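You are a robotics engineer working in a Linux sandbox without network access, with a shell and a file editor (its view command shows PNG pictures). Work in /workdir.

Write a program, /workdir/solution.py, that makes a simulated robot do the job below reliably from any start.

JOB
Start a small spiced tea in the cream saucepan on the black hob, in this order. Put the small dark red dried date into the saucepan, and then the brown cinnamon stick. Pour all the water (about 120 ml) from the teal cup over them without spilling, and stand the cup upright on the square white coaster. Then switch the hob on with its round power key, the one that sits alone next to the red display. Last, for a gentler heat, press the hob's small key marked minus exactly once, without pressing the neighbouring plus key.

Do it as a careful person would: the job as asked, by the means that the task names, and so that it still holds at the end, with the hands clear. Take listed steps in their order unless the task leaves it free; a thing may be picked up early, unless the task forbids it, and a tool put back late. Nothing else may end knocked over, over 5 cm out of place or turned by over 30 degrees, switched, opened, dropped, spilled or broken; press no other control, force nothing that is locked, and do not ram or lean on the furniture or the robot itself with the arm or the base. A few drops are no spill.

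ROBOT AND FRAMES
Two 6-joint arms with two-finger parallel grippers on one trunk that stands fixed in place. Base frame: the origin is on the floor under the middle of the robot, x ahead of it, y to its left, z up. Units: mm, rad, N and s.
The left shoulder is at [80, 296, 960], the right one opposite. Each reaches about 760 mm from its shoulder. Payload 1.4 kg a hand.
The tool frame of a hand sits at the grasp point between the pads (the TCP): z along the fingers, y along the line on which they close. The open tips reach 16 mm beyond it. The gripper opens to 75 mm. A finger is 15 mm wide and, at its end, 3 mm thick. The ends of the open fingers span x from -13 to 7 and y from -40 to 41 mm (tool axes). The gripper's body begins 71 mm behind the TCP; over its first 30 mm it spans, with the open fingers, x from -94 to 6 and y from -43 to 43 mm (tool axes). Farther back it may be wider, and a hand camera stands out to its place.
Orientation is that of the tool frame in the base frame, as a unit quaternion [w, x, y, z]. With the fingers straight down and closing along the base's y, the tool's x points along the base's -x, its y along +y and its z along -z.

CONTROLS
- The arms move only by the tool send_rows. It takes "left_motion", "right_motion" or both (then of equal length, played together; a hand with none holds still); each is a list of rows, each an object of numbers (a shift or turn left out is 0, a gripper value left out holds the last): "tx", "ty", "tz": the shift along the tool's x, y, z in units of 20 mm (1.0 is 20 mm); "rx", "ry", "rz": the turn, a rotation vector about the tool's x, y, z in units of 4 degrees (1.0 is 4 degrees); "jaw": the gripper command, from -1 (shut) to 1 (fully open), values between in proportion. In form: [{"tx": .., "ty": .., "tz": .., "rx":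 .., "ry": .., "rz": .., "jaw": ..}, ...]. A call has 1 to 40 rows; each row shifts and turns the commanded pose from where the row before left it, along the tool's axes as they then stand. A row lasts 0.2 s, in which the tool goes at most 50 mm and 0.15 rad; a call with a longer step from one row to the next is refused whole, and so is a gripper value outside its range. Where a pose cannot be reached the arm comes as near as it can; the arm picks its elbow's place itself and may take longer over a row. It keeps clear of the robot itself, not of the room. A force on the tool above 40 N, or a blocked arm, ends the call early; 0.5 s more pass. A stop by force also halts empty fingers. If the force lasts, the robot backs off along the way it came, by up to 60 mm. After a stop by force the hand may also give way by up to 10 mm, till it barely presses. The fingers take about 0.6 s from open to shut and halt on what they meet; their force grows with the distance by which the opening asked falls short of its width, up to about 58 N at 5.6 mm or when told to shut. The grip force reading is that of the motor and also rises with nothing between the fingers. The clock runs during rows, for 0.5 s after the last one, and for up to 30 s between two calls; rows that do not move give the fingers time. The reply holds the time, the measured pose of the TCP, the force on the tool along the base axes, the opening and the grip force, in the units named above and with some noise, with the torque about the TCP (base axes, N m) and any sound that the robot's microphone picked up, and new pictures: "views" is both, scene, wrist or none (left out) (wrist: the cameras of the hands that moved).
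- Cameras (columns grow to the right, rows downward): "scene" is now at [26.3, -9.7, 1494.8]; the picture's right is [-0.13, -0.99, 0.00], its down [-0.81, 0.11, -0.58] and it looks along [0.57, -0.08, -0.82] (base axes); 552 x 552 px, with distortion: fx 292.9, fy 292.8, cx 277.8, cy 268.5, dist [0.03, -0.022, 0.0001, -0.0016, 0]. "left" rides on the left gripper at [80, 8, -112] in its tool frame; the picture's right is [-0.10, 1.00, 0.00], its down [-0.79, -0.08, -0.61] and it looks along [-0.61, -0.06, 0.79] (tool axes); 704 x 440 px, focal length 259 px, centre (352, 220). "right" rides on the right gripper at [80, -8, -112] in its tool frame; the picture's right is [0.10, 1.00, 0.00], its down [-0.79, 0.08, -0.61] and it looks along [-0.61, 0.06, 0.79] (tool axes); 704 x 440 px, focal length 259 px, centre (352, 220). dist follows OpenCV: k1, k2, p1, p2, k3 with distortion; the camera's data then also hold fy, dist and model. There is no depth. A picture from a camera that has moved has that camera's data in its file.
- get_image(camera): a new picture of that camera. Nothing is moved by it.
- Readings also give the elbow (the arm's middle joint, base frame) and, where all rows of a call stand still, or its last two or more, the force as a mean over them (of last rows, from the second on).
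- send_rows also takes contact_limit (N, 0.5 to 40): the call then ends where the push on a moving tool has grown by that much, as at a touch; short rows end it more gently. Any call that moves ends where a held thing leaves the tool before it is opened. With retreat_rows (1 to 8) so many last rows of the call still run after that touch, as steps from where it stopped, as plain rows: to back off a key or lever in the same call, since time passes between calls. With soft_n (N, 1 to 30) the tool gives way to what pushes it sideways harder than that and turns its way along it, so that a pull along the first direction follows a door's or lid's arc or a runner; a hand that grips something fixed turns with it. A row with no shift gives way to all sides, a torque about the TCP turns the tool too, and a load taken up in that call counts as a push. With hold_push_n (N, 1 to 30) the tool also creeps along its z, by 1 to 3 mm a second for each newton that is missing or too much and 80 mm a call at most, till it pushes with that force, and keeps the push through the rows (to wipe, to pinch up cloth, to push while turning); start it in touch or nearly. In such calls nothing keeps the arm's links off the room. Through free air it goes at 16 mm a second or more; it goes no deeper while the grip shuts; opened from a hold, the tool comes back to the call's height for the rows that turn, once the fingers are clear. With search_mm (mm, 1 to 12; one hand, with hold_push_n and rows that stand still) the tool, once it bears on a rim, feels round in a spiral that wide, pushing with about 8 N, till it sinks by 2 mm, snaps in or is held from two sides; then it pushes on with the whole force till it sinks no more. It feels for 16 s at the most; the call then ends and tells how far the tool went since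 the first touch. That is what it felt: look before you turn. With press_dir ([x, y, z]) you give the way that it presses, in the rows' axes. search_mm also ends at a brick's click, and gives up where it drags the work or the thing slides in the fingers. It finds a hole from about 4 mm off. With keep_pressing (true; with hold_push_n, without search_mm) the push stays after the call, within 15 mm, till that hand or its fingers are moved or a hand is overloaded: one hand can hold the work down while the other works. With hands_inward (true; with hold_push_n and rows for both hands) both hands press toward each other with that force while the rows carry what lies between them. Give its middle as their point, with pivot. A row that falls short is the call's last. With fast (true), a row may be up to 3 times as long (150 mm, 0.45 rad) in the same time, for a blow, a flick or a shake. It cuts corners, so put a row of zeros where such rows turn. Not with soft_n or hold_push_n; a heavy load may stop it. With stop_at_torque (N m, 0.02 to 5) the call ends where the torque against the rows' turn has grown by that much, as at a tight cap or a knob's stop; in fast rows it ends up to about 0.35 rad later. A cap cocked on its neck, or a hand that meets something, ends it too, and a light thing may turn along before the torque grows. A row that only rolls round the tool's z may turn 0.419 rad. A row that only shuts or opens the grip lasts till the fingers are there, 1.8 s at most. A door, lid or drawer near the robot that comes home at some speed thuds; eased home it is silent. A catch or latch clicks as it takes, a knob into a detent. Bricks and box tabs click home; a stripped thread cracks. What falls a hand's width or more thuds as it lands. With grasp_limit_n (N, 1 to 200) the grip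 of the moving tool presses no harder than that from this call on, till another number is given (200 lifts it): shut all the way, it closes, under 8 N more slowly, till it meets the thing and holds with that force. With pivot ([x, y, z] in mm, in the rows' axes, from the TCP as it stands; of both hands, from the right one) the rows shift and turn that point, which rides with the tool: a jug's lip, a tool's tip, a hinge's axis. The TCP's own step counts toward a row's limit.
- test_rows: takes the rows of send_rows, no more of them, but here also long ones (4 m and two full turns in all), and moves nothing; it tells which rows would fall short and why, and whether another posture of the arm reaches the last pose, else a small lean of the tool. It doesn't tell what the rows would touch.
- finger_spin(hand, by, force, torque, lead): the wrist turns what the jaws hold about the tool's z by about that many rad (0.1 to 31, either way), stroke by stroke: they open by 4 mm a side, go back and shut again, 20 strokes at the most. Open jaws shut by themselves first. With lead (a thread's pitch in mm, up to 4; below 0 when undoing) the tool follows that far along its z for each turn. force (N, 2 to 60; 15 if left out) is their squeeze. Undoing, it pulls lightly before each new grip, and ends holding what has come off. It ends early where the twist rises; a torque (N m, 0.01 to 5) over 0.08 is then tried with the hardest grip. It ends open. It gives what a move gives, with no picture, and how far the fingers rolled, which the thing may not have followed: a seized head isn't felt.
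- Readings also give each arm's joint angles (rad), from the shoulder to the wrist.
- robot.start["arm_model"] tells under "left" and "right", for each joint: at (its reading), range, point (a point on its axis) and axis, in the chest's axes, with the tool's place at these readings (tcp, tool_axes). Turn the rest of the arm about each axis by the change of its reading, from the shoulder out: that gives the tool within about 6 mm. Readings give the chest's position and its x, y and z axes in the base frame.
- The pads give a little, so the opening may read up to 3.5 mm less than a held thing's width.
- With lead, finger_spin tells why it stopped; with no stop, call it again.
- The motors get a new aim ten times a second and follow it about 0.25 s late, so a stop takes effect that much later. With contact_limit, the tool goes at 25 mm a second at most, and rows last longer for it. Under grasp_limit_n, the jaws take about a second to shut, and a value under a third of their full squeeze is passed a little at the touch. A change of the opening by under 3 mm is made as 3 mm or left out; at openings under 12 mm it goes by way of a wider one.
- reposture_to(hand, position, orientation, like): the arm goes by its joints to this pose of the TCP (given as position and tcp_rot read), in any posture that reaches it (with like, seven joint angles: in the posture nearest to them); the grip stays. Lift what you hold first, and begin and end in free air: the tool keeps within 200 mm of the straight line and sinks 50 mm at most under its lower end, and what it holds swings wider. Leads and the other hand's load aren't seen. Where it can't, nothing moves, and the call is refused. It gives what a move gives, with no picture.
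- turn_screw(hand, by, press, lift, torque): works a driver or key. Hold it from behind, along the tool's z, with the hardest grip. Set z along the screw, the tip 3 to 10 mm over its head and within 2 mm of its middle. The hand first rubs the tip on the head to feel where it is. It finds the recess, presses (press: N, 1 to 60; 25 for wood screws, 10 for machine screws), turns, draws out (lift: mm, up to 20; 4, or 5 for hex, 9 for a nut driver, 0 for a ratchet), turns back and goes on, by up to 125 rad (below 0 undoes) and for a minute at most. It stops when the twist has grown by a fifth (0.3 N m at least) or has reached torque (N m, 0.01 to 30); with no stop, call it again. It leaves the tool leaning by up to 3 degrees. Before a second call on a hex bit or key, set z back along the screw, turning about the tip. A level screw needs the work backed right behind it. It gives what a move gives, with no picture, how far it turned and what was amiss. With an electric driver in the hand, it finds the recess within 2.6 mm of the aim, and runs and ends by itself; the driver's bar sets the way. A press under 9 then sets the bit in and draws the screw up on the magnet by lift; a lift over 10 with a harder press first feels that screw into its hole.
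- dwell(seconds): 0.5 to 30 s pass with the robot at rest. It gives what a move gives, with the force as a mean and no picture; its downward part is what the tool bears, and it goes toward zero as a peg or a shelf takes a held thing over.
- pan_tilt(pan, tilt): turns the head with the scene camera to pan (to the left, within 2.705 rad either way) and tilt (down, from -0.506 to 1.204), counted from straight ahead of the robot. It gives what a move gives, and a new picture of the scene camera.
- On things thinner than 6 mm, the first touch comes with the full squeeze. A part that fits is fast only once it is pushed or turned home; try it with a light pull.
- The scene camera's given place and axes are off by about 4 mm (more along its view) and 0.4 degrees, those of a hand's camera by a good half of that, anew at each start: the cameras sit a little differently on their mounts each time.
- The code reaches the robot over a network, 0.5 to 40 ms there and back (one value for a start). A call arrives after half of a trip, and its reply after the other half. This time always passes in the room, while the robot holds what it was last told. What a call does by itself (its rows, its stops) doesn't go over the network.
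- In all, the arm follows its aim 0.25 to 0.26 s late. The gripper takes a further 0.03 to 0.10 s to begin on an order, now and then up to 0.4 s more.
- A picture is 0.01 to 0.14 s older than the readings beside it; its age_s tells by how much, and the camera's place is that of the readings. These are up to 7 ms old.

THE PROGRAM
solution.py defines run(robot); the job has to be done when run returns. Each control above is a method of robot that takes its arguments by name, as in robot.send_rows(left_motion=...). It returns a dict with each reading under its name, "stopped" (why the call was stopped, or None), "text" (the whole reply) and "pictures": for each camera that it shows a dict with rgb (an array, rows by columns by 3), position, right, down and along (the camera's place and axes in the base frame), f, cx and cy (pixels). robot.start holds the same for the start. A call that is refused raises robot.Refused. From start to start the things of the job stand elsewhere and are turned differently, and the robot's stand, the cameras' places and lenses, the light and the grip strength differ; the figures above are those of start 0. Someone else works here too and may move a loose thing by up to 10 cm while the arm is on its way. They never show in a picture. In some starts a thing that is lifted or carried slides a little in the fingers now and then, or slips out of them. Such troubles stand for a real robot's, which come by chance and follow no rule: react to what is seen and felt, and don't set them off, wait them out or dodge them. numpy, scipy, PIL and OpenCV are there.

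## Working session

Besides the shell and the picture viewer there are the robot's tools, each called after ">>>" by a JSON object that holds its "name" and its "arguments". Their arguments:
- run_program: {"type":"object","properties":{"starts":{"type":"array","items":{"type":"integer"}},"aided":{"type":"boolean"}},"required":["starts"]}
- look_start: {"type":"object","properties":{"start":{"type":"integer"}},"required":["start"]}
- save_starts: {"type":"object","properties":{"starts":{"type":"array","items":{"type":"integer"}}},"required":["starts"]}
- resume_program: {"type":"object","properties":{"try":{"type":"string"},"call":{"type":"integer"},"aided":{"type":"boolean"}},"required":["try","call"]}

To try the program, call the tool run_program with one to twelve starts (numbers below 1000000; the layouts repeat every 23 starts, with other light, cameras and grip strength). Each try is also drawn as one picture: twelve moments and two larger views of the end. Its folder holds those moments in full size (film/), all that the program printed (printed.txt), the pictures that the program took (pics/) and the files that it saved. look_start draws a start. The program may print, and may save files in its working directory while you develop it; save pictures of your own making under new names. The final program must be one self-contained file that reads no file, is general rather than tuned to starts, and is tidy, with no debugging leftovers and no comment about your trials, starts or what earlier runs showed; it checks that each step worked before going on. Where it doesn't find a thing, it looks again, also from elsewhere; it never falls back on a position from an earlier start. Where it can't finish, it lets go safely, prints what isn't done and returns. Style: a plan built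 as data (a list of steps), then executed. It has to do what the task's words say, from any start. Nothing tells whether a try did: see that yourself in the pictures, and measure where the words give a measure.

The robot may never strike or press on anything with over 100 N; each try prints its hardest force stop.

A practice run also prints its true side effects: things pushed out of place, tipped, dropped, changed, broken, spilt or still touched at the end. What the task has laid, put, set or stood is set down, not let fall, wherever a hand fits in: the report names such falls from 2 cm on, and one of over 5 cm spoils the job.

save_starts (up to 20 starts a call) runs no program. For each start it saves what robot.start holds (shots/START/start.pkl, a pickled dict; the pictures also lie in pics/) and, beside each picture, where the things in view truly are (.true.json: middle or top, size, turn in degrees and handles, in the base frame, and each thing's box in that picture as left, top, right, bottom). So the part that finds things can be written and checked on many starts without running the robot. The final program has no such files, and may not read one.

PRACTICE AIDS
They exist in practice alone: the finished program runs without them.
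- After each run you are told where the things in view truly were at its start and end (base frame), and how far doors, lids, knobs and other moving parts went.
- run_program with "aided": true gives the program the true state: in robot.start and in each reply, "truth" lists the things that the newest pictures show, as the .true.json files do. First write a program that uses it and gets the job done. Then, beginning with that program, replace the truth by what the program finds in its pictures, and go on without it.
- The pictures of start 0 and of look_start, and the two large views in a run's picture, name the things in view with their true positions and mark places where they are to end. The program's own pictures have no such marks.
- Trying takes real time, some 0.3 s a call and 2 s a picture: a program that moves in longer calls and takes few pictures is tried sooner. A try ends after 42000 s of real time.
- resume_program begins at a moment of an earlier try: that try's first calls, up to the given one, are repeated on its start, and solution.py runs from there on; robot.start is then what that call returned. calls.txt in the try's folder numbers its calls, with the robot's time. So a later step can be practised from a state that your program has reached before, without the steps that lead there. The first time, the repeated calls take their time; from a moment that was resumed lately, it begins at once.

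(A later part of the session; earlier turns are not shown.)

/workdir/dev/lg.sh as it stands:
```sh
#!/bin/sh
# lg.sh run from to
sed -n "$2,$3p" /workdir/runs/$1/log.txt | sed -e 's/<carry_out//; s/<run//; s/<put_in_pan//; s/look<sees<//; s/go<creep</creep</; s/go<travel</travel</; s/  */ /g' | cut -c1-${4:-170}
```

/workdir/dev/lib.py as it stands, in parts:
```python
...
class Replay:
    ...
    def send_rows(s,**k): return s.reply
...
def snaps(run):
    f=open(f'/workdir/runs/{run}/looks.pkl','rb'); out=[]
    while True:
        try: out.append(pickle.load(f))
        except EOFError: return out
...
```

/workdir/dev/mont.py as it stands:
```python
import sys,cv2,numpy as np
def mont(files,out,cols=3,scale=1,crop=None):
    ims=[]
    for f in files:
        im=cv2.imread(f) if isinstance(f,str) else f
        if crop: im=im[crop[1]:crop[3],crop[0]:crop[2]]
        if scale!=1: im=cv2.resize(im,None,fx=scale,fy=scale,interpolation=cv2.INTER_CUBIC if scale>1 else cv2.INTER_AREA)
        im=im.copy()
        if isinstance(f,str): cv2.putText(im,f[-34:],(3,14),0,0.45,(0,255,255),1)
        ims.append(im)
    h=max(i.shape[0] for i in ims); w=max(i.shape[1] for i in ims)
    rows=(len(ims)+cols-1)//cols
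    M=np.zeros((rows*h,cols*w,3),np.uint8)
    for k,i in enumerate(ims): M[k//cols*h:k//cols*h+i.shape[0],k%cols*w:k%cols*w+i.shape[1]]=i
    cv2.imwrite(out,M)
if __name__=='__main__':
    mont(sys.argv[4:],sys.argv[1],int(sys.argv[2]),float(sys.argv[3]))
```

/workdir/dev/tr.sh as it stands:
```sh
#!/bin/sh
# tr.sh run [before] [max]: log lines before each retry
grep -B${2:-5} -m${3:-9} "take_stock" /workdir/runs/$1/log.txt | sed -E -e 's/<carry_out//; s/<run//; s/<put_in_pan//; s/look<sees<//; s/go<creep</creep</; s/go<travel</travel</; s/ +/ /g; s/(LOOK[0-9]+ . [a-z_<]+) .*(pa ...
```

>>> {"name": "run_program", "arguments": {"starts": [8,9,11,12,13,14], "aided": true}}

```text
start 8: the program ran to its end; ended at 243 s after 119 calls; force stops 0; side effects: none; picture: runs/017_start8/film.png
truly, at the start (base frame, mm): dried jujube middle [352.0, 155.0, 749.0], turned -134.0 degrees; saucepan middle [691.0, 39.0, 832.0], turned -25.0 degrees; cinnamon quill middle [308.0, 90.0, 746.0], turned 111.0 degrees; tooth mug middle [437.0, 266.0, 790.0], turned -54.0 degrees; blank coaster middle [291.0, 239.0, 742.0], turned 32.0 degrees; hob power key middle [601.0, -163.0, 788.0], slid to -0.0 (shut 0.0, open 2.0); hob minus key middle [460.0, -21.0, 788.0], slid to -0.0 (shut 0.0, open 2.0); hob plus key middle [495.0, -57.0, 788.0], slid to -0.0 (shut 0.0, open 2.0); electric kettle middle [342.0, 395.0, 848.0], turned -120.0 degrees; kettle lid middle [355.0, 416.0, 944.0], turned to -0.0 degrees (shut 0.0, open 82.0); kettle switch middle [304.0, 329.0, 778.0], turned to 0.0 degrees (shut 0.0, open 14.0); kettle base middle [357.0, 421.0, 751.0], turned -120.0 degrees; water jug middle [600.0, 333.0, 860.0], turned -45.0 degrees; kettle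 base cord middle [505.0, 514.0, 760.0]; kettle base plug middle [577.0, 535.0, 840.0], turned -45.0 degrees; kitchen desk cutlery tray middle [432.0, 156.0, 609.0], slid to -0.0 (shut 0.0, open 257.0)
truly, at the end (base frame, mm): saucepan middle [691.0, 39.0, 832.0], turned -25.0 degrees; tooth mug middle [293.0, 242.0, 794.0], turned -49.0 degrees; blank coaster middle [291.0, 239.0, 742.0], turned 32.0 degrees; hob power key middle [601.0, -163.0, 788.0], slid to -0.0 (shut 0.0, open 2.0); hob minus key middle [460.0, -21.0, 788.0], slid to -0.0 (shut 0.0, open 2.0); hob plus key middle [495.0, -57.0, 788.0], slid to -0.0 (shut 0.0, open 2.0); kettle lid middle [355.0, 416.0, 944.0], turned to -0.0 degrees (shut 0.0, open 82.0); electric kettle middle [342.0, 395.0, 848.0], turned -120.0 degrees; kettle switch middle [304.0, 329.0, 778.0], turned to 0.0 degrees (shut 0.0, open 14.0); kettle base middle [357.0, 421.0, 751.0], turned -120.0 degrees
truly, parts that move: hob power key slides from 0 (shut) to 2 (open) mm: -0 at the start, -0 to -0 on the way, -0 at the end; hob minus key slides from 0 (shut) to 2 (open) mm: -0 at the start, -0 to -0 on the way, -0 at the end; hob plus key slides from 0 (shut) to 2 (open) mm: -0 at the start, -0 to -0 on the way, -0 at the end; kettle lid turns from 0 (shut) to 82 (open) degrees: -0 at the start, -0 to -0 on the way, -0 at the end; kettle switch turns from 0 (shut) to 14 (open) degrees: 0 at the start, 0 to 0 on the way, 0 at the end; kitchen desk cutlery tray slides from 0 (shut) to 257 (open) mm: -0 at the start, -0 to -0 on the way, -0 at the end; air fryer temperature dial turns from 0 (shut) to 270 (open) degrees: 0 at the start, 0 to 0 on the way, 0 at the end; air fryer timer dial turns from 0 (shut) to 270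 (open) degrees: 0 at the start, 0 to 0 on the way, 0 at the end
The tea is started.
cpu 38 s, looks 37

start 9: the program ran to its end; ended at 256 s after 119 calls; force stops 0; side effects: none; picture: runs/017_start9/film.png
truly, at the start (base frame, mm): dried jujube middle [511.0, 85.0, 749.0], turned 170.0 degrees; saucepan middle [726.0, 3.0, 832.0], turned -25.0 degrees; cinnamon quill middle [323.0, 60.0, 746.0], turned -14.0 degrees; tooth mug middle [561.0, 182.0, 790.0], turned 43.0 degrees; blank coaster middle [426.0, 120.0, 742.0], turned -154.0 degrees; hob power key middle [636.0, -198.0, 788.0], slid to -0.0 (shut 0.0, open 2.0); hob minus key middle [495.0, -57.0, 788.0], slid to -0.0 (shut 0.0, open 2.0); hob plus key middle [530.0, -92.0, 788.0], slid to -0.0 (shut 0.0, open 2.0); kettle switch middle [339.0, 294.0, 778.0], turned to 0.0 degrees (shut 0.0, open 14.0); electric kettle middle [378.0, 360.0, 848.0], turned -120.0 degrees; kettle lid middle [390.0, 381.0, 944.0], turned to -0.0 degrees (shut 0.0, open 82.0); kettle base middle [392.0, 385.0, 751.0], turned -120.0 degrees; water jug middle [635.0, 298.0, 860.0], turned -45.0 degrees; chopstick middle [385.0, 223.0, 607.0], turned 45.0 degrees; chopstick middle [400.0, 209.0, 607.0], turned 45.0 degrees; chopstick middle [414.0, 194.0, 607.0], turned 45.0 degrees
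truly, at the end (base frame, mm): saucepan middle [726.0, 3.0, 832.0], turned -25.0 degrees; tooth mug middle [425.0, 121.0, 794.0], turned 46.0 degrees; blank coaster middle [426.0, 120.0, 742.0], turned -154.0 degrees; hob power key middle [636.0, -198.0, 788.0], slid to -0.0 (shut 0.0, open 2.0); hob minus key middle [495.0, -57.0, 788.0], slid to -0.0 (shut 0.0, open 2.0); hob plus key middle [530.0, -92.0, 788.0], slid to -0.0 (shut 0.0, open 2.0); kettle lid middle [390.0, 381.0, 944.0], turned to -0.0 degrees (shut 0.0, open 82.0); electric kettle middle [378.0, 360.0, 848.0], turned -120.0 degrees
truly, parts that move: hob power key slides from 0 (shut) to 2 (open) mm: -0 at the start, -0 to -0 on the way, -0 at the end; hob minus key slides from 0 (shut) to 2 (open) mm: -0 at the start, -0 to -0 on the way, -0 at the end; hob plus key slides from 0 (shut) to 2 (open) mm: -0 at the start, -0 to -0 on the way, -0 at the end; kettle switch turns from 0 (shut) to 14 (open) degrees: 0 at the start, 0 to 0 on the way, 0 at the end; kettle lid turns from 0 (shut) to 82 (open) degrees: -0 at the start, -0 to -0 on the way, -0 at the end; kitchen desk cutlery tray slides from 0 (shut) to 257 (open) mm: -0 at the start, -0 to -0 on the way, -0 at the end; air fryer temperature dial turns from 0 (shut) to 270 (open) degrees: 0 at the start, 0 to 0 on the way, 0 at the end; air fryer timer dial turns from 0 (shut) to 270 (open) degrees: 0 at the start, 0 to 0 on the way, 0 at the end
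The tea is started.
cpu 41 s, looks 41

start 11: the program ran to its end; ended at 291 s after 146 calls; force stops 0; side effects: none; picture: runs/017_start11/film.png
truly, at the start (base frame, mm): dried jujube middle [501.0, 133.0, 749.0], turned -171.0 degrees; saucepan middle [761.0, -32.0, 832.0], turned -25.0 degrees; cinnamon quill middle [421.0, -29.0, 746.0], turned 20.0 degrees; tooth mug middle [585.0, 168.0, 790.0], turned 94.0 degrees; blank coaster middle [368.0, 115.0, 742.0], turned 5.0 degrees; hob power key middle [672.0, -233.0, 788.0], slid to -0.0 (shut 0.0, open 2.0); hob minus key middle [530.0, -92.0, 788.0], slid to -0.0 (shut 0.0, open 2.0); hob plus key middle [566.0, -127.0, 788.0], slid to -0.0 (shut 0.0, open 2.0); electric kettle middle [413.0, 324.0, 848.0], turned -120.0 degrees; kettle switch middle [375.0, 258.0, 778.0], turned to 0.0 degrees (shut 0.0, open 14.0); water jug middle [671.0, 263.0, 860.0], turned -45.0 degrees; kettle base middle [428.0, 350.0, 751.0], turned -120.0 degrees; chopstick middle [449.0, 159.0, 607.0], turned 45.0 degrees; chopstick middle [435.0, 173.0, 607.0], turned 45.0 degrees; chopstick middle [463.0, 145.0, 607.0], turned 45.0 degrees; chopstick middle [421.0, 187.0, 607.0], turned 45.0 degrees
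truly, at the end (base frame, mm): saucepan middle [761.0, -32.0, 832.0], turned -25.0 degrees; tooth mug middle [368.0, 117.0, 794.0], turned 86.0 degrees; blank coaster middle [368.0, 115.0, 742.0], turned 5.0 degrees; hob minus key middle [530.0, -92.0, 788.0], slid to -0.0 (shut 0.0, open 2.0); hob plus key middle [566.0, -127.0, 788.0], slid to -0.0 (shut 0.0, open 2.0); kettle lid middle [426.0, 345.0, 944.0], turned to -0.0 degrees (shut 0.0, open 82.0); electric kettle middle [413.0, 324.0, 848.0], turned -120.0 degrees
truly, parts that move: hob power key slides from 0 (shut) to 2 (open) mm: -0 at the start, -0 to -0 on the way, -0 at the end; hob minus key slides from 0 (shut) to 2 (open) mm: -0 at the start, -0 to -0 on the way, -0 at the end; hob plus key slides from 0 (shut) to 2 (open) mm: -0 at the start, -0 to -0 on the way, -0 at the end; kettle switch turns from 0 (shut) to 14 (open) degrees: 0 at the start, 0 to 0 on the way, 0 at the end; kettle lid turns from 0 (shut) to 82 (open) degrees: -0 at the start, -0 to -0 on the way, -0 at the end; kitchen desk cutlery tray slides from 0 (shut) to 257 (open) mm: -0 at the start, -0 to -0 on the way, -0 at the end; air fryer temperature dial turns from 0 (shut) to 270 (open) degrees: 0 at the start, 0 to 0 on the way, 0 at the end; air fryer timer dial turns from 0 (shut) to 270 (open) degrees: 0 at the start, 0 to 0 on the way, 0 at the end
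Trying again to stand the cup on the coaster: the cup does not stand on the middle of the coaster.
The tea is started.
cpu 46 s, looks 52

start 12: the program ran to its end; ended at 235 s after 114 calls; force stops 0; side effects: none; picture: runs/017_start12/film.png
truly, at the start (base frame, mm): dried jujube middle [412.0, 67.0, 749.0], turned 64.0 degrees; saucepan middle [726.0, 3.0, 832.0], turned -25.0 degrees; cinnamon quill middle [481.0, 49.0, 746.0], turned -70.0 degrees; tooth mug middle [508.0, 172.0, 790.0], turned 101.0 degrees; blank coaster middle [301.0, 221.0, 742.0], turned -111.0 degrees; hob power key middle [636.0, -198.0, 788.0], slid to -0.0 (shut 0.0, open 2.0); hob minus key middle [495.0, -57.0, 788.0], slid to -0.0 (shut 0.0, open 2.0); hob plus key middle [530.0, -92.0, 788.0], slid to -0.0 (shut 0.0, open 2.0); kettle switch middle [339.0, 294.0, 778.0], turned to 0.0 degrees (shut 0.0, open 14.0); electric kettle middle [378.0, 360.0, 848.0], turned -120.0 degrees; kettle lid middle [390.0, 381.0, 944.0], turned to -0.0 degrees (shut 0.0, open 82.0); kettle base middle [392.0, 385.0, 751.0], turned -120.0 degrees; water jug middle [635.0, 298.0, 860.0], turned -45.0 degrees; chopstick middle [414.0, 194.0, 607.0], turned 45.0 degrees; chopstick middle [428.0, 180.0, 607.0], turned 45.0 degrees; chopstick middle [442.0, 166.0, 607.0], turned 45.0 degrees
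truly, at the end (base frame, mm): saucepan middle [726.0, 3.0, 832.0], turned -25.0 degrees; tooth mug middle [300.0, 222.0, 794.0], turned 127.0 degrees; blank coaster middle [301.0, 221.0, 742.0], turned -111.0 degrees; hob power key middle [636.0, -198.0, 788.0], slid to -0.0 (shut 0.0, open 2.0); hob minus key middle [495.0, -57.0, 788.0], slid to -0.0 (shut 0.0, open 2.0); hob plus key middle [530.0, -92.0, 788.0], slid to -0.0 (shut 0.0, open 2.0); kettle lid middle [390.0, 381.0, 944.0], turned to -0.0 degrees (shut 0.0, open 82.0); electric kettle middle [378.0, 360.0, 848.0], turned -120.0 degrees
truly, parts that move: hob power key slides from 0 (shut) to 2 (open) mm: -0 at the start, -0 to -0 on the way, -0 at the end; hob minus key slides from 0 (shut) to 2 (open) mm: -0 at the start, -0 to -0 on the way, -0 at the end; hob plus key slides from 0 (shut) to 2 (open) mm: -0 at the start, -0 to -0 on the way, -0 at the end; kettle switch turns from 0 (shut) to 14 (open) degrees: 0 at the start, 0 to 0 on the way, 0 at the end; kettle lid turns from 0 (shut) to 82 (open) degrees: -0 at the start, -0 to -0 on the way, -0 at the end; kitchen desk cutlery tray slides from 0 (shut) to 257 (open) mm: -0 at the start, -0 to -0 on the way, -0 at the end; air fryer temperature dial turns from 0 (shut) to 270 (open) degrees: 0 at the start, 0 to 0 on the way, 0 at the end; air fryer timer dial turns from 0 (shut) to 270 (open) degrees: 0 at the start, 0 to 0 on the way, 0 at the end
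The tea is started.
cpu 37 s, looks 37

start 13: the program ran to its end; ended at 249 s after 117 calls; force stops 0; side effects: none; picture: runs/017_start13/film.png
truly, at the start (base frame, mm): dried jujube middle [409.0, 51.0, 749.0], turned -38.0 degrees; saucepan middle [726.0, 3.0, 832.0], turned -25.0 degrees; cinnamon quill middle [491.0, 123.0, 746.0], turned 45.0 degrees; tooth mug middle [561.0, 194.0, 790.0], turned -144.0 degrees; blank coaster middle [303.0, 224.0, 742.0], turned 64.0 degrees; hob power key middle [636.0, -198.0, 788.0], slid to -0.0 (shut 0.0, open 2.0); hob minus key middle [495.0, -57.0, 788.0], slid to -0.0 (shut 0.0, open 2.0); hob plus key middle [530.0, -92.0, 788.0], slid to -0.0 (shut 0.0, open 2.0); kettle switch middle [339.0, 294.0, 778.0], turned to 0.0 degrees (shut 0.0, open 14.0); electric kettle middle [378.0, 360.0, 848.0], turned -120.0 degrees; kettle lid middle [390.0, 381.0, 944.0], turned to -0.0 degrees (shut 0.0, open 82.0); kettle base middle [392.0, 385.0, 751.0], turned -120.0 degrees; water jug middle [635.0, 298.0, 860.0], turned -45.0 degrees; chopstick middle [385.0, 223.0, 607.0], turned 45.0 degrees; chopstick middle [400.0, 209.0, 607.0], turned 45.0 degrees; chopstick middle [414.0, 194.0, 607.0], turned 45.0 degrees
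truly, at the end (base frame, mm): saucepan middle [726.0, 3.0, 832.0], turned -25.0 degrees; tooth mug middle [305.0, 223.0, 794.0], turned -121.0 degrees; blank coaster middle [303.0, 224.0, 742.0], turned 64.0 degrees; hob power key middle [636.0, -198.0, 788.0], slid to -0.0 (shut 0.0, open 2.0); hob minus key middle [495.0, -57.0, 788.0], slid to -0.0 (shut 0.0, open 2.0); hob plus key middle [530.0, -92.0, 788.0], slid to -0.0 (shut 0.0, open 2.0); kettle lid middle [390.0, 381.0, 944.0], turned to -0.0 degrees (shut 0.0, open 82.0); electric kettle middle [378.0, 360.0, 848.0], turned -120.0 degrees
truly, parts that move: hob power key slides from 0 (shut) to 2 (open) mm: -0 at the start, -0 to -0 on the way, -0 at the end; hob minus key slides from 0 (shut) to 2 (open) mm: -0 at the start, -0 to -0 on the way, -0 at the end; hob plus key slides from 0 (shut) to 2 (open) mm: -0 at the start, -0 to -0 on the way, -0 at the end; kettle switch turns from 0 (shut) to 14 (open) degrees: 0 at the start, 0 to 0 on the way, 0 at the end; kettle lid turns from 0 (shut) to 82 (open) degrees: -0 at the start, -0 to -0 on the way, -0 at the end; kitchen desk cutlery tray slides from 0 (shut) to 257 (open) mm: -0 at the start, -0 to -0 on the way, -0 at the end; air fryer temperature dial turns from 0 (shut) to 270 (open) degrees: 0 at the start, 0 to 0 on the way, 0 at the end; air fryer timer dial turns from 0 (shut) to 270 (open) degrees: 0 at the start, 0 to 0 on the way, 0 at the end
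The tea is started.
cpu 38 s, looks 38

start 14: the program ran to its end; ended at 237 s after 111 calls; force stops 0; side effects: none; picture: runs/017_start14/film.png
truly, at the start (base frame, mm): dried jujube middle [465.0, 70.0, 749.0], turned -16.0 degrees; saucepan middle [726.0, 3.0, 832.0], turned -25.0 degrees; cinnamon quill middle [373.0, 25.0, 746.0], turned -143.0 degrees; tooth mug middle [515.0, 187.0, 790.0], turned -44.0 degrees; blank coaster middle [327.0, 192.0, 742.0], turned 138.0 degrees; hob power key middle [636.0, -198.0, 788.0], slid to -0.0 (shut 0.0, open 2.0); hob minus key middle [495.0, -57.0, 788.0], slid to -0.0 (shut 0.0, open 2.0); hob plus key middle [530.0, -92.0, 788.0], slid to -0.0 (shut 0.0, open 2.0); kettle switch middle [339.0, 294.0, 778.0], turned to 0.0 degrees (shut 0.0, open 14.0); electric kettle middle [378.0, 360.0, 848.0], turned -120.0 degrees; kettle lid middle [390.0, 381.0, 944.0], turned to -0.0 degrees (shut 0.0, open 82.0); kettle base middle [392.0, 385.0, 751.0], turned -120.0 degrees; water jug middle [635.0, 298.0, 860.0], turned -45.0 degrees; chopstick middle [400.0, 209.0, 607.0], turned 45.0 degrees; chopstick middle [414.0, 194.0, 607.0], turned 45.0 degrees; chopstick middle [428.0, 180.0, 607.0], turned 45.0 degrees
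truly, at the end (base frame, mm): saucepan middle [726.0, 3.0, 832.0], turned -25.0 degrees; tooth mug middle [328.0, 191.0, 794.0], turned -31.0 degrees; blank coaster middle [327.0, 192.0, 742.0], turned 138.0 degrees; hob power key middle [636.0, -198.0, 788.0], slid to -0.0 (shut 0.0, open 2.0); hob minus key middle [495.0, -57.0, 788.0], slid to -0.0 (shut 0.0, open 2.0); hob plus key middle [530.0, -92.0, 788.0], slid to -0.0 (shut 0.0, open 2.0); kettle lid middle [390.0, 381.0, 944.0], turned to -0.0 degrees (shut 0.0, open 82.0); electric kettle middle [378.0, 360.0, 848.0], turned -120.0 degrees
truly, parts that move: hob power key slides from 0 (shut) to 2 (open) mm: -0 at the start, -0 to -0 on the way, -0 at the end; hob minus key slides from 0 (shut) to 2 (open) mm: -0 at the start, -0 to -0 on the way, -0 at the end; hob plus key slides from 0 (shut) to 2 (open) mm: -0 at the start, -0 to -0 on the way, -0 at the end; kettle switch turns from 0 (shut) to 14 (open) degrees: 0 at the start, 0 to 0 on the way, 0 at the end; kettle lid turns from 0 (shut) to 82 (open) degrees: -0 at the start, -0 to -0 on the way, -0 at the end; kitchen desk cutlery tray slides from 0 (shut) to 257 (open) mm: -0 at the start, -0 to -0 on the way, -0 at the end; air fryer temperature dial turns from 0 (shut) to 270 (open) degrees: 0 at the start, 0 to 0 on the way, 0 at the end; air fryer timer dial turns from 0 (shut) to 270 (open) degrees: 0 at the start, 0 to 0 on the way, 0 at the end
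The tea is started.
cpu 33 s, looks 37
```

```bash
cd /workdir; dev/tr.sh 017_start11 16; ls runs/017_start11/film runs/017_start11/pics | head -40 | tr '\n' ' '
```

```text
 search route<travel<close_in cost 4.1 [ 0.79 0.62 1.21 0.53 1.93 -1.4 ] 2.0s
 172.6 l travel<close_in 32 [358 107 852] w59.8 g58 F [0 1 0] 
 at [369 114 854] off [-0.6 0. -0.1] 0.4deg gap 80/64 q [ 0.96 0.65 1.78 0.99 2.23 -1.15]
 cup true [370.0, 115.0, 855.0] tilt 4 est [367. 112. 851.] tilt 2
LOOK27 l close_in pan? hob? shift [-0. -0. 0.] cup slip [-1 0 -3 1 -1 0]
 cup true [370.0, 115.0, 855.0] tilt 4 est [367. 112. 850.] tilt 2
LOOK28 s sees<close_in<stand_cup pan hob cup slip [-1 0 -3 1 -1 0]
 176.0 l creep<stand_cup 5 [358 106 806] w59.8 g59 F [-1 2 1] 
 at [369 115 809] off [-0.1 -0.1 1.3] 0.4deg gap 68/19 q [ 0.97 0.77 1.81 0.84 2.26 -1.14]
 177.4 l creep<stand_cup 4 [359 108 793] w59.8 g58 F [-2 3 5] 
 at [370 116 796] off [0.4 0.8 5.8] 0.6deg gap 67/5 q [ 0.97 0.81 1.81 0.81 2.27 -1.13]
 178.5 l grip<release<stand_cup 2 {'grasp_limit_n': 200} [359 106 792] w74.8 g0 F [-2 2 4] 
 180.8 l go<withdraw<release 9 [318 56 858] w74.8 g0 F [ 0 0 -2] 
 at [331 64 862] off [ 0.4 0.9 -1.6] 0.6deg gap 29/98 q [ 1.13 0.76 1.59 1.2 2.22 -0.95]
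LOOK29 l stand_cup pan? hob? shift [ 0.1 -0.6 0.1] 
LOOK30 l stand_cup pan? hob? shift [-0.1 -0.2 0. ] 
LOOK31 s take_stock pan hob 
runs/017_start11/film: 00_0s.png 01_14s.png 02_26s.png 03_53s.png 04_73s.png 05_91s.png 06_112s.png 07_149s.png 08_173s.png 09_205s.png 10_236s.png 11_291s.png  runs/017_start11/pics: 000_left.json 000_left.png 000_right.json 000_right.png 000_scene.json 000_scene.png 007_scene.json 007_scene.png 008_scene.json 008_scene.png 009_scene.json 009_scene.png 012_left.json 012_left.png 015_left.json 015_left.png 019_left.json 019_left.png 021_left.json 021_left.png 029_left.json 029_left.png 032_left.json 032_left.png 034_left.json 
```

View /workdir/runs/017_start11/film.png

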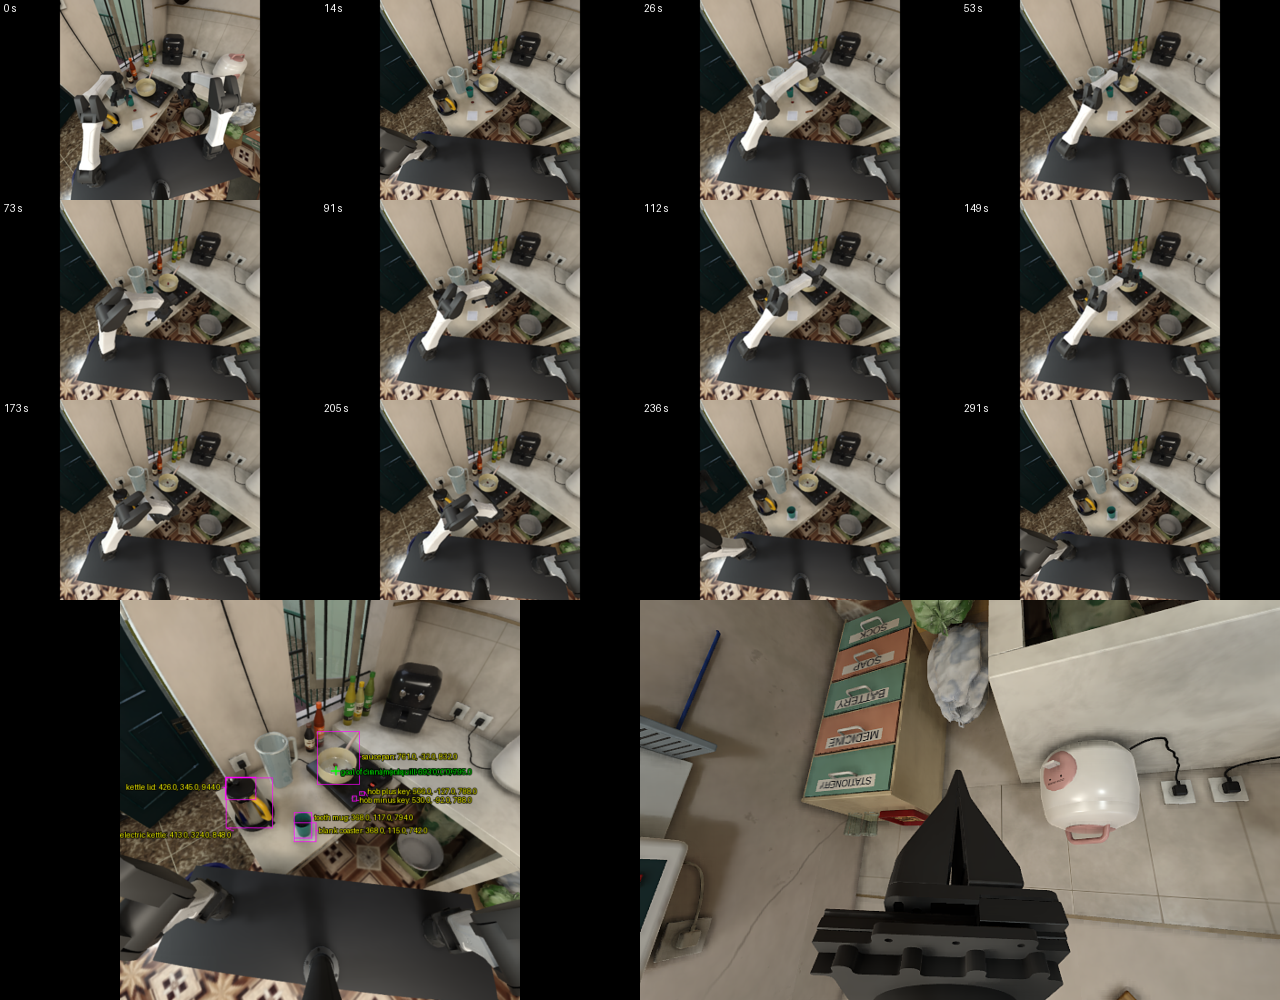

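```bash
cd /workdir; grep -E "LOOK(2[6-9]|3[0-9])" runs/017_start11/log.txt | cut -c1-170; python3 dev/mont.py view/m.jpg 2 1 runs/017_start11/v29.jpg runs/017_start11/v30.jpg
```

```text
LOOK26 s stand_cup<carry_out<run z-3.4 dat? -12,-14/-73 sti? 16,18/9 coa 0,-3/-1 pan 1,-4 hob 1,-5/-0   cup slip [-1  0 -3  0  0  0]
LOOK27 l look<sees<close_in z-3.5 dat? -12,-14/-73 sti? 16,18/9 coa? 0,-3/-1 pan? 1,-4 hob? 1,-5/-0 shift [-0. -0.  0.]  cup slip [-1  0 -3  1 -1  0]
LOOK28 s sees<close_in<stand_cup z-3.9 dat -11,-12/-73 sti? 15,19/9 coa? -1,-3/-1 pan 0,-4 hob 0,-5/-0   cup slip [-1  0 -3  1 -1  0]
LOOK29 l look<sees<stand_cup z-3.8 dat? -11,-12/-73 sti? 15,19/9 cup -0,-1 coa -1,-3/-1 pan? 0,-4 hob? 0,-5/-0 shift [ 0.1 -0.6  0.1] 
LOOK30 l look<sees<stand_cup z-3.7 dat? -11,-12/-73 sti? 15,19/9 cup -0,-1 coa -1,-3/-1 pan? 0,-4 hob? 0,-5/-0 shift [-0.1 -0.2  0. ] 
LOOK31 s take_stock<carry_out<run z-4.2 dat -9,-10/-73 sti? 14,19/9 cup? -1,-1 coa? -1,-3/-1 pan -1,-4 hob -0,-5/-0  
LOOK32 l look<look_at<calibrate z-4.0 dat 3,-4/-36 sti? 14,19/9 cup -2,-2 coa -1,-3/-1 pan -1,-4 hob -1,-5/-0 shift [ 1.5 -1.5  1.3] 
LOOK33 l look<look_at<calibrate z-3.8 dat 2,-6/-34 sti? 14,19/9 cup? -1,-2 coa? -1,-3/-1 pan -1,-4 hob -1,-5/-0 shift [ 0.8  1.4 -1. ] 
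LOOK34 l look<sees<close_in z-3.5 dat? 3,-6/-34 sti? 14,19/9 cup -1,-2 coa -1,-3/-1 pan? -1,-4 hob -1,-5/-0 shift [-1.8 -0.5 -1.4] 
LOOK35 l look<sees<close_in z-3.6 dat? 2,-6/-34 sti? 14,19/9 cup -1,-2 coa -1,-3/-1 pan? -1,-4 hob? -1,-5/-0 shift [ 0.3 -0.2 -0.5] 
LOOK36 l look<sees<close_in z-3.6 dat? 2,-6/-34 sti? 14,19/9 cup -1,-2 coa -1,-3/-1 pan? -1,-4 hob? -1,-5/-0 shift [ 0.1 -0.1  0. ] 
LOOK37 l look<take_cup<stand_cup z-3.6 dat? 2,-6/-34 sti? 14,19/9 coa? -1,-3/-1 pan? -1,-4 hob? -1,-5/-0 shift [-0. -0.  0.]  cup slip [0 0 0 0 0 0]
LOOK38 s stand_cup<carry_out<run z-3.5 dat 2,-6/-34 sti? 14,19/9 coa? -1,-3/-1 pan -1,-4 hob -1,-5/-0   cup slip [0 0 0 0 0 0]
LOOK39 l look<sees<close_in z-3.5 dat? 2,-6/-34 sti? 14,19/9 coa? -1,-3/-1 pan? -1,-4 hob? -1,-5/-0 shift [-0. -0.  0.]  cup slip [ 0  0 -1  0 -1  0]
```

View /workdir/view/m.jpg

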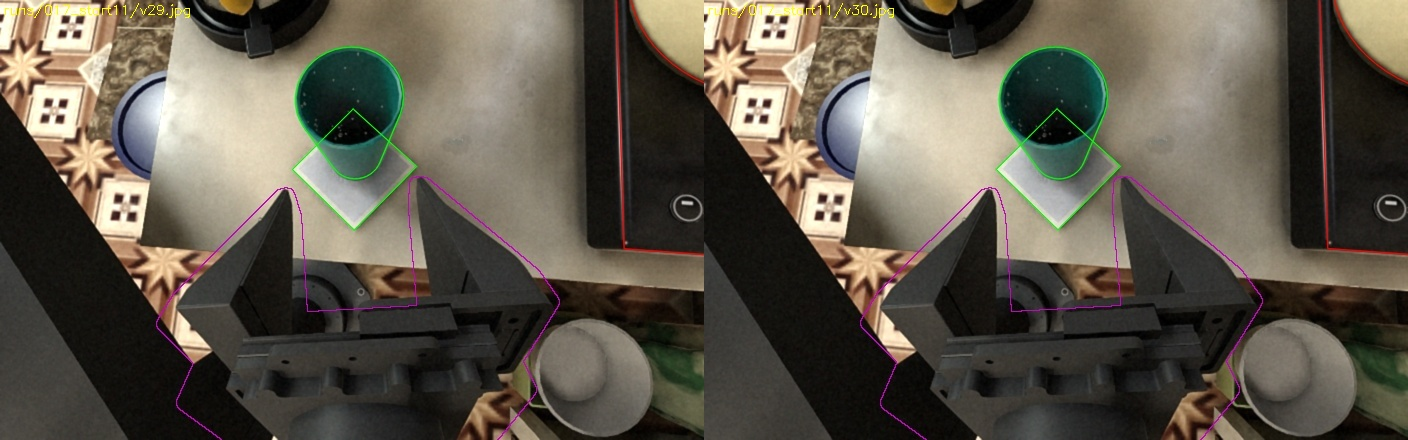

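```bash
cd /workdir/dev; cat > t21.py <<'E'
from lib import *
run,name=sys.argv[1:3]
for i,s in enumerate(snaps(run),1):
    if int(sys.argv[3])<=i<=int(sys.argv[4]):
        for t in s['reply'].get('truth',[]):
            if name in t['name']: print(i,s['reply']['time_s'],t['centre'],t.get('yaw'),t.get('tilt'))
E
python3 t21.py 017_start11 mug 17 44; cd ..; grep -n "LOOK2[0-9]" runs/017_start11/log.txt | cut -c1-40 | head -3; dev/lg.sh 017_start11 112 130; grep -n -A12 LOOK39 runs/017_start11/log.txt | cut -c1-140
```

```text
17 98.1 [585.0, 168.0, 790.0] 94.0 0
18 101.4 [585.0, 168.0, 790.0] 94.0 0
19 112.5 [585.0, 168.0, 790.0] 94.0 0
20 119.8 [585.0, 168.0, 790.0] 94.0 0
21 122.1 [585.0, 168.0, 790.0] 94.0 0
22 124.3 [585.0, 168.0, 790.0] 94.0 0
23 129.3 [584.0, 168.0, 839.0] 94.0 0
24 140.6 [652.0, 50.0, 912.0] 78.0 28
25 162.4 [653.0, 53.0, 917.0] 73.0 28
26 163.4 [653.0, 53.0, 917.0] 73.0 28
27 173.4 [370.0, 115.0, 855.0] 91.0 4
28 174.3 [370.0, 115.0, 855.0] 91.0 4
29 181.5 [379.0, 124.0, 794.0] 86.0 0
30 182.5 [379.0, 124.0, 794.0] 86.0 0
31 183.4 [379.0, 124.0, 794.0] 86.0 0
32 190.4 [379.0, 124.0, 794.0] 86.0 0
33 195.2 [379.0, 124.0, 794.0] 86.0 0
34 203.4 [379.0, 124.0, 794.0] 86.0 0
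35 205.7 [379.0, 124.0, 794.0] 86.0 0
36 207.8 [379.0, 124.0, 794.0] 86.0 0
37 213.4 [379.0, 126.0, 844.0] 86.0 1
38 214.4 [379.0, 126.0, 844.0] 86.0 1
39 216.5 [367.0, 116.0, 853.0] 86.0 0
40 217.5 [367.0, 116.0, 853.0] 86.0 0
41 224.7 [368.0, 117.0, 794.0] 86.0 0
42 225.6 [368.0, 117.0, 794.0] 86.0 0
43 243.9 [368.0, 117.0, 794.0] 86.0 0
44 249.6 [368.0, 117.0, 794.0] 86.0 0
107:LOOK20 l look<sees<close_in z-3.1 da
110:LOOK21 l look<sees<close_in z-3.2 da
113:LOOK22 l look<sees<close_in z-3.1 da
 at [571 147 819] off [-0.4 -0.1 0.9] 0.1deg gap 6/59 q [ 0.58 1.02 1.25 0.77 2.28 -1.73]
LOOK22 l close_in z-3.1 dat? 6,-7/15 sti 4,-6/-1 cup 1,-2 coa -0,-3/-1 pan? 1,-4 hob? 1,-5/-0 shift [-0.1 -0.1 -0.1] 
 126.0 l creep<take_cup 5 [579 165 794] w74.8 g0 F [-4 2 1] 
 at [585 167 792] off [-1.2 1.1 -0.2] 0.5deg gap 4/31 q [ 0.53 1.08 1.25 0.67 2.28 -1.8 ]
 127.1 l grip<grasp<take_cup 2 {'grasp_limit_n': 200.0} [579 165 794] w62.0 g60 F [ 0 -1 2] 
 128.6 l go<withdraw<take_cup 5 [580 166 845] w62.0 g60 F [ 0 -1 -4] 
 at [585 167 841] off [-0.5 0.2 -0.5] 0.5deg gap 33/49 q [ 0.53 0.98 1.23 0.79 2.28 -1.8 ]
 cup true [584.0, 168.0, 839.0] tilt 0 est [586. 167. 838.] tilt 0
LOOK23 l look<take_cup<pour z-3.3 dat 5,-7/14 sti 5,-6/-1 coa? 0,-3/-1 pan 1,-4 hob? 1,-5/-0 shift [0.7 0.1 0.6] cup slip [ 1 0 -1 0 0 0]
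 chain plan_pour<close_in<pour cost 13.6 [[-64.4, 99.5, 79.4, 2.1, -1.4], [-0.8, -21.6, 52.1, 1.6, -1.3], [2.9, -19.8, 28.6, 1.7, -0.6]] 1.8s
 search route<travel<close_in cost 3.5 [ 0.67 0.64 0.95 0.99 2.34 -1.82] 2.0s
 139.9 l travel<close_in 29 [648 48 926] w62.0 g59 F [-4 2 0] 
 at [655 52 915] off [ 1. 3.6 -1.8] 0.5deg gap 20/118 q [ 0.58 0.99 0.96 0.58 2.04 -1.86]
 cup true [652.0, 50.0, 912.0] tilt 28 est [654. 48. 910.] tilt 28
LOOK24 l close_in z-3.4 dat? 5,-7/14 sti? 4,-6/-1 coa 0,-3/-1 pan 1,-4 hob? 1,-5/-0 shift [-1.2 -1.8 -0.5] cup slip [ 0 0 -1 0 0 0]
 149.4 l creep<pour 40 [696 -70 944] w60.2 g49 F [-3 2 0] 
 152.6 l creep<pour 13 [697 -56 979] w60.2 g50 F [ 7 -4 -1] 
 at [705 -58 956] off [ 3.8 -1.9 18.6] 2.7deg gap 35/159 q [ 0.43 1.12 0.79 -0.03 1.01 -0.8 ]
 161.7 l go<back_off<pour 28 [650 50 930] w59.8 g58 F [ 1 -1 -1] 
187:LOOK39 l look<sees<close_in z-3.5 dat? 2,-6/-34 sti? 14,19/9 coa? -1,-3/-1 pan? -1,-4 hob? -1,-5/-0 shift [-0. -0.  0.]  cup slip [ 0  0
188-      cup true [367.0, 116.0, 853.0] tilt 0 est [366. 113. 850.] tilt 1
189-LOOK40 s sees<close_in<stand_cup z-3.5 dat 2,-6/-36 sti? 14,19/9 coa? -1,-3/-1 pan -1,-4 hob -1,-5/-0   cup slip [ 0  0 -1  0 -1  0]
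190-  219.2 l go<creep<stand_cup 5  [356 106 807] w61.2 g60 F [-1  1  1] 
191-      at [368 112 810] off [-0.1 -0.9  1.6] 0.8deg gap 72/19 q [ 0.96  0.78  1.78  0.89  2.24 -1.09]
192-  220.5 l go<creep<stand_cup 4  [356 108 792] w61.2 g60 F [-1  2  3] 
193-      at [367 114 795] off [-1.   1.2  4.4] 0.6deg gap 71/4 q [ 0.97  0.83  1.78  0.86  2.25 -1.09]
194-  221.7 l grip<release<stand_cup 2 {'grasp_limit_n': 200} [356 107 788] w75.0 g0 F [0 0 3] 
195-  224.0 l go<withdraw<release 9  [316  56 854] w75.0 g0 F [ 1 -1 -2] 
196-      at [329  62 857] off [-1.3  1.6 -2.7] 0.6deg gap 28/94 q [ 1.12  0.79  1.55  1.23  2.2  -0.91]
197-LOOK41 l look<sees<stand_cup z-3.4 dat? 2,-6/-36 sti? 14,19/9 cup -0,-3 coa -1,-3/-1 pan? -1,-4 hob? -1,-5/-0 shift [-0.5  0.1 -0.3] 
198-LOOK42 l look<sees<stand_cup z-3.4 dat? 2,-6/-36 sti? 14,19/9 cup -1,-3 coa -1,-3/-1 pan? -1,-4 hob? -1,-5/-0 shift [-0.2 -0.  -0.1] 
199-    search route<travel<rest cost 11.5 [ 0.94  0.56  1.33  0.64  1.99 -0.25] 1.8s
```

```bash
cd /workdir; for r in runs/017_*; do echo $r; grep -A3 -m1 "creep<pour" $r/log.txt | sed 's/  */ /g' | cut -c1-120| head -3; grep "chain" $r/log.txt | cut -c35-170; done; grep -n "" runs/017_start11/calls.txt | sed -n 66,74p | cut -c1-250
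```

```text
runs/017_start11
 149.4 l go<creep<pour 40 [696 -70 944] w60.2 g49 F [-3 2 0] 
 152.6 l go<creep<pour 13 [697 -56 979] w60.2 g50 F [ 7 -4 -1] 
 at [705 -58 956] off [ 3.8 -1.9 18.6] 2.7deg gap 35/159 q [ 0.43 1.12 0.79 -0.03 1.01 -0.8 ]
cost 13.6 [[-64.4, 99.5, 79.4, 2.1, -1.4], [-0.8, -21.6, 52.1, 1.6, -1.3], [2.9, -19.8, 28.6, 1.7, -0.6]] 1.8s
runs/017_start12
 140.9 l go<creep<pour 40 [657 -32 934] w60.8 g53 F [-5 1 0] 
 143.6 l go<creep<pour 11 [652 -18 961] w60.8 g52 F [-5 1 1] 
 at [654 -20 954] off [ 2.9 -2.5 13. ] 1.9deg gap 32/156 q [ 0.32 1.07 0.77 0.31 0.61 -0.97]
cost 12.3 [[-65.8, 78.3, 78.7, 2.0, -1.2], [0.3, -24.0, 46.7, 1.6, -1.0], [-2.7, -20.4, 27.9, 1.4, -0.5]] 2.0s
runs/017_start13
 152.4 l go<creep<pour 40 [699 -28 929] w62.8 g56 F [ 8 -5 -1] 
 156.3 l go<creep<pour 17 [704 -8 959] w62.8 g56 F [13 -7 -1] 
 at [697 -9 962] off [ 4.3 -1.1 19.7] 2.4deg gap 35/159 q [ 0.52 1.03 1.01 -0.26 1.7 -0.67]
cost 12.8 [[-53.5, 79.0, 83.5, 2.1, -1.5], [5.6, -20.8, 52.3, 1.9, -1.3], [13.3, -15.0, 32.2, -4.0, -0.7]] 2.0s
runs/017_start14
 142.5 l go<creep<pour 40 [677 -31 938] w63.2 g50 F [ 4 -3 0] 
 146.4 l go<creep<pour 17 [680 -13 964] w63.2 g51 F [ 4 -2 -2] 
 at [681 -16 956] off [ 3.8 -1.9 17.6] 2.4deg gap 33/157 q [ 0.44 0.9 1.16 -0.22 1.29 -0.67]
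cost 12.7 [[-61.4, 93.7, 78.9, 2.1, -1.4], [3.6, -22.8, 49.4, 1.7, -1.2], [8.6, -18.2, 28.2, 2.0, -0.6]] 2.1s
runs/017_start8
 140.7 l go<creep<pour 40 [616 4 915] w61.8 g54 F [1 0 0] 
 144.7 l go<creep<pour 17 [618 18 944] w61.8 g54 F [ 3 -1 0] 
 at [613 20 943] off [ 4.6 -1.4 5. ] 1.7deg gap 24/148 q [ 0.26 1.03 0.78 0.61 0.47 -1.18]
cost 11.9 [[-60.8, 96.8, 74.1, 1.8, -0.8], [-5.8, -24.0, 43.1, 1.4, -0.7], [-4.5, -19.4, 27.3, 1.4, -0.4]] 2.3s
runs/017_start9
 165.5 l go<creep<pour 40 [692 -25 936] w60.3 g54 F [ 6 -4 -2] 
 168.7 l go<creep<pour 13 [693 -7 970] w60.3 g55 F [ 6 -4 -1] 
 at [695 -8 962] off [ 2.2 -3.1 18.4] 1.9deg gap 34/158 q [ 0.55 0.98 1.17 -0.43 1.8 -0.78]
cost 12.6 [[-48.6, 98.5, 83.4, -4.0, -1.6], [4.8, -22.5, 50.8, 1.9, -1.3], [13.2, -15.1, 36.0, -4.0, -0.9]] 2.0s
66:66 127.1 s send_rows
67:67 128.6 s send_rows
68:68 129.3 s send_rows
69:69 139.9 s send_rows
70:70 140.6 s send_rows
71:71 149.4 s send_rows
72:72 152.6 s send_rows
73:73 155.6 s dwell
74:74 161.7 s send_rows
```

```bash
cd /workdir; python3 dev/mont.py view/m.jpg 2 0.9 runs/017_start11/v23.jpg runs/017_start11/v27.jpg runs/017_start11/v25.jpg runs/017_start11/v39.jpg; for r in runs/017_* runs/015_*; do echo $r $(grep "grasp<take_cup" $r/log.txt | head -1 | grep -o " w[0-9.]* g[0-9]*") $(grep "creep<stand_cup" $r/log.txt | head -1 | grep -o " w[0-9.]* g[0-9]*") $(grep "LOOK.*close_in<stand_cup" $r/log.txt | head -1 | grep -o "cup slip.*"); done
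```

```text
runs/017_start11 w62.0 g60 w59.8 g59 cup slip [-1 0 -3 1 -1 0]
runs/017_start12 w61.2 g54 w60.8 g52 cup slip [ 0 -1 0 0 0 0]
runs/017_start13 w63.0 g58 w62.8 g56 cup slip [ 0 1 -1 0 0 0]
runs/017_start14 w63.5 g52 w63.2 g50 cup slip [0 1 0 0 0 0]
runs/017_start8 w62.1 g54 w61.8 g54 cup slip [-1 0 -1 0 0 0]
runs/017_start9 w60.6 g56 w60.3 g55 cup slip [ 0 1 -1 0 0 0]
runs/015_start16 w62.6 g54 w60.6 g44 cup slip [0 0 0 0 0 0]
runs/015_start2 w62.7 g56 w62.4 g54 cup slip [0 1 1 0 0 0]
runs/015_start4 w63.6 g54 w63.2 g52 cup slip [ 0 0 -1 0 -1 0]
runs/015_start5 w63.4 g52 w63.2 g50 cup slip [ 0 1 -1 0 0 0]
runs/015_start6 w63.0 g57 w62.7 g56 cup slip [ 1 0 -2 0 0 0]
runs/015_start7 w61.0 g56 w60.5 g53 cup slip [1 0 0 0 1 0]
```

View /workdir/view/m.jpg

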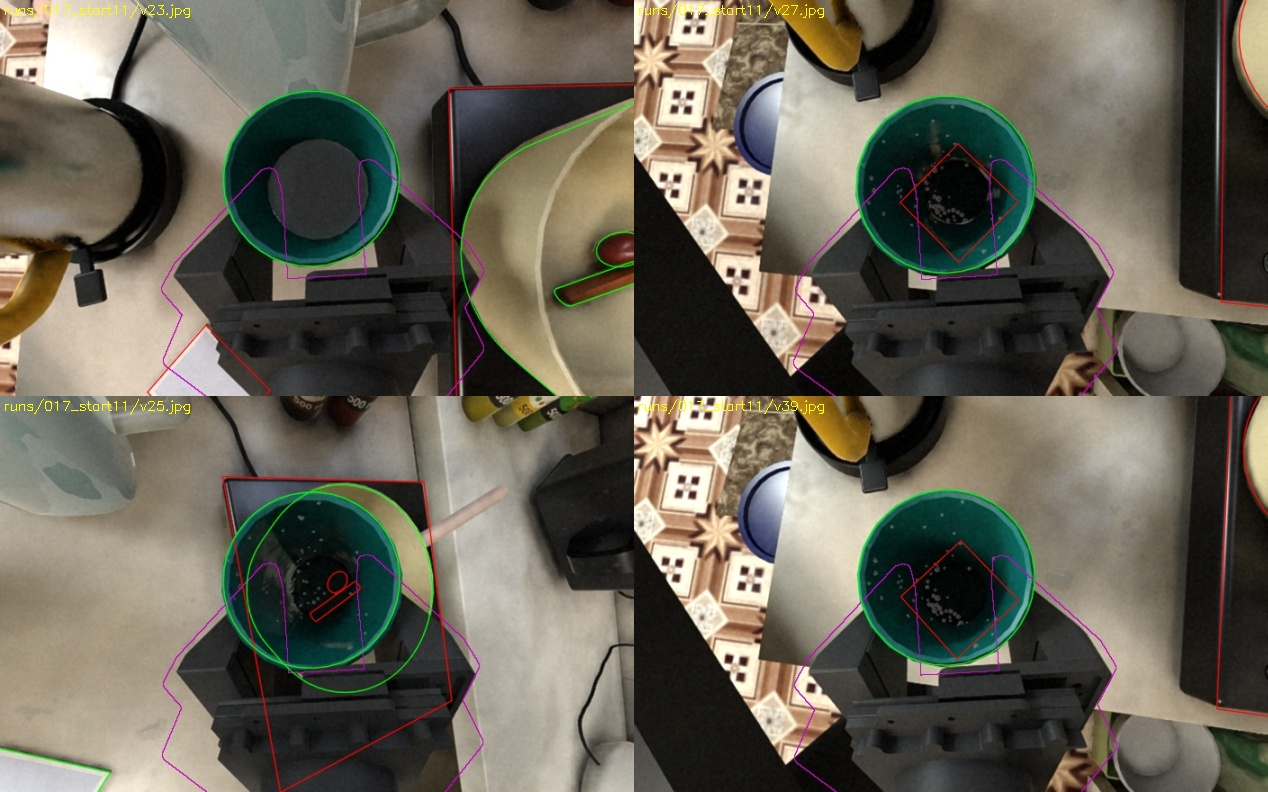

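```bash
cd /workdir; grep -E " 17[3-9]\.| 18[01]\." runs/017_start11/calls.txt; cat > solution.py <<'E'
import numpy as np
def run(robot):
    def show(tag, rows):
        r = robot.send_rows(left_motion=rows, views="wrist")
        print(tag, r["left_position"], r["left_gripper_width"], r["left_ft_force"], [(t["centre"], t["yaw"], t.get("tilt")) for t in r["truth"] if "mug" in t["name"]])
    show("still", [{"tx": 0}])
    show("down", [{"tx": -0.1, "tz": 0.1}]) if False else None
    r = robot.send_rows(left_motion=[{"jaw": 1}] * 2, grasp_limit_n=200, views="wrist")
    print("open", r["left_position"], r["left_gripper_width"], [(t["centre"], t["yaw"], t.get("tilt")) for t in r["truth"] if "mug" in t["name"]])
    show("still", [{"tx": 0}])
    for i in range(3):
        show("back", [{"tz": -0.6}] * 2)
E
```

```text
78 173.4 s send_rows
79 174.3 s send_rows
80 176.0 s send_rows
81 177.4 s send_rows
82 178.5 s send_rows
83 180.8 s send_rows
84 181.5 s send_rows
```

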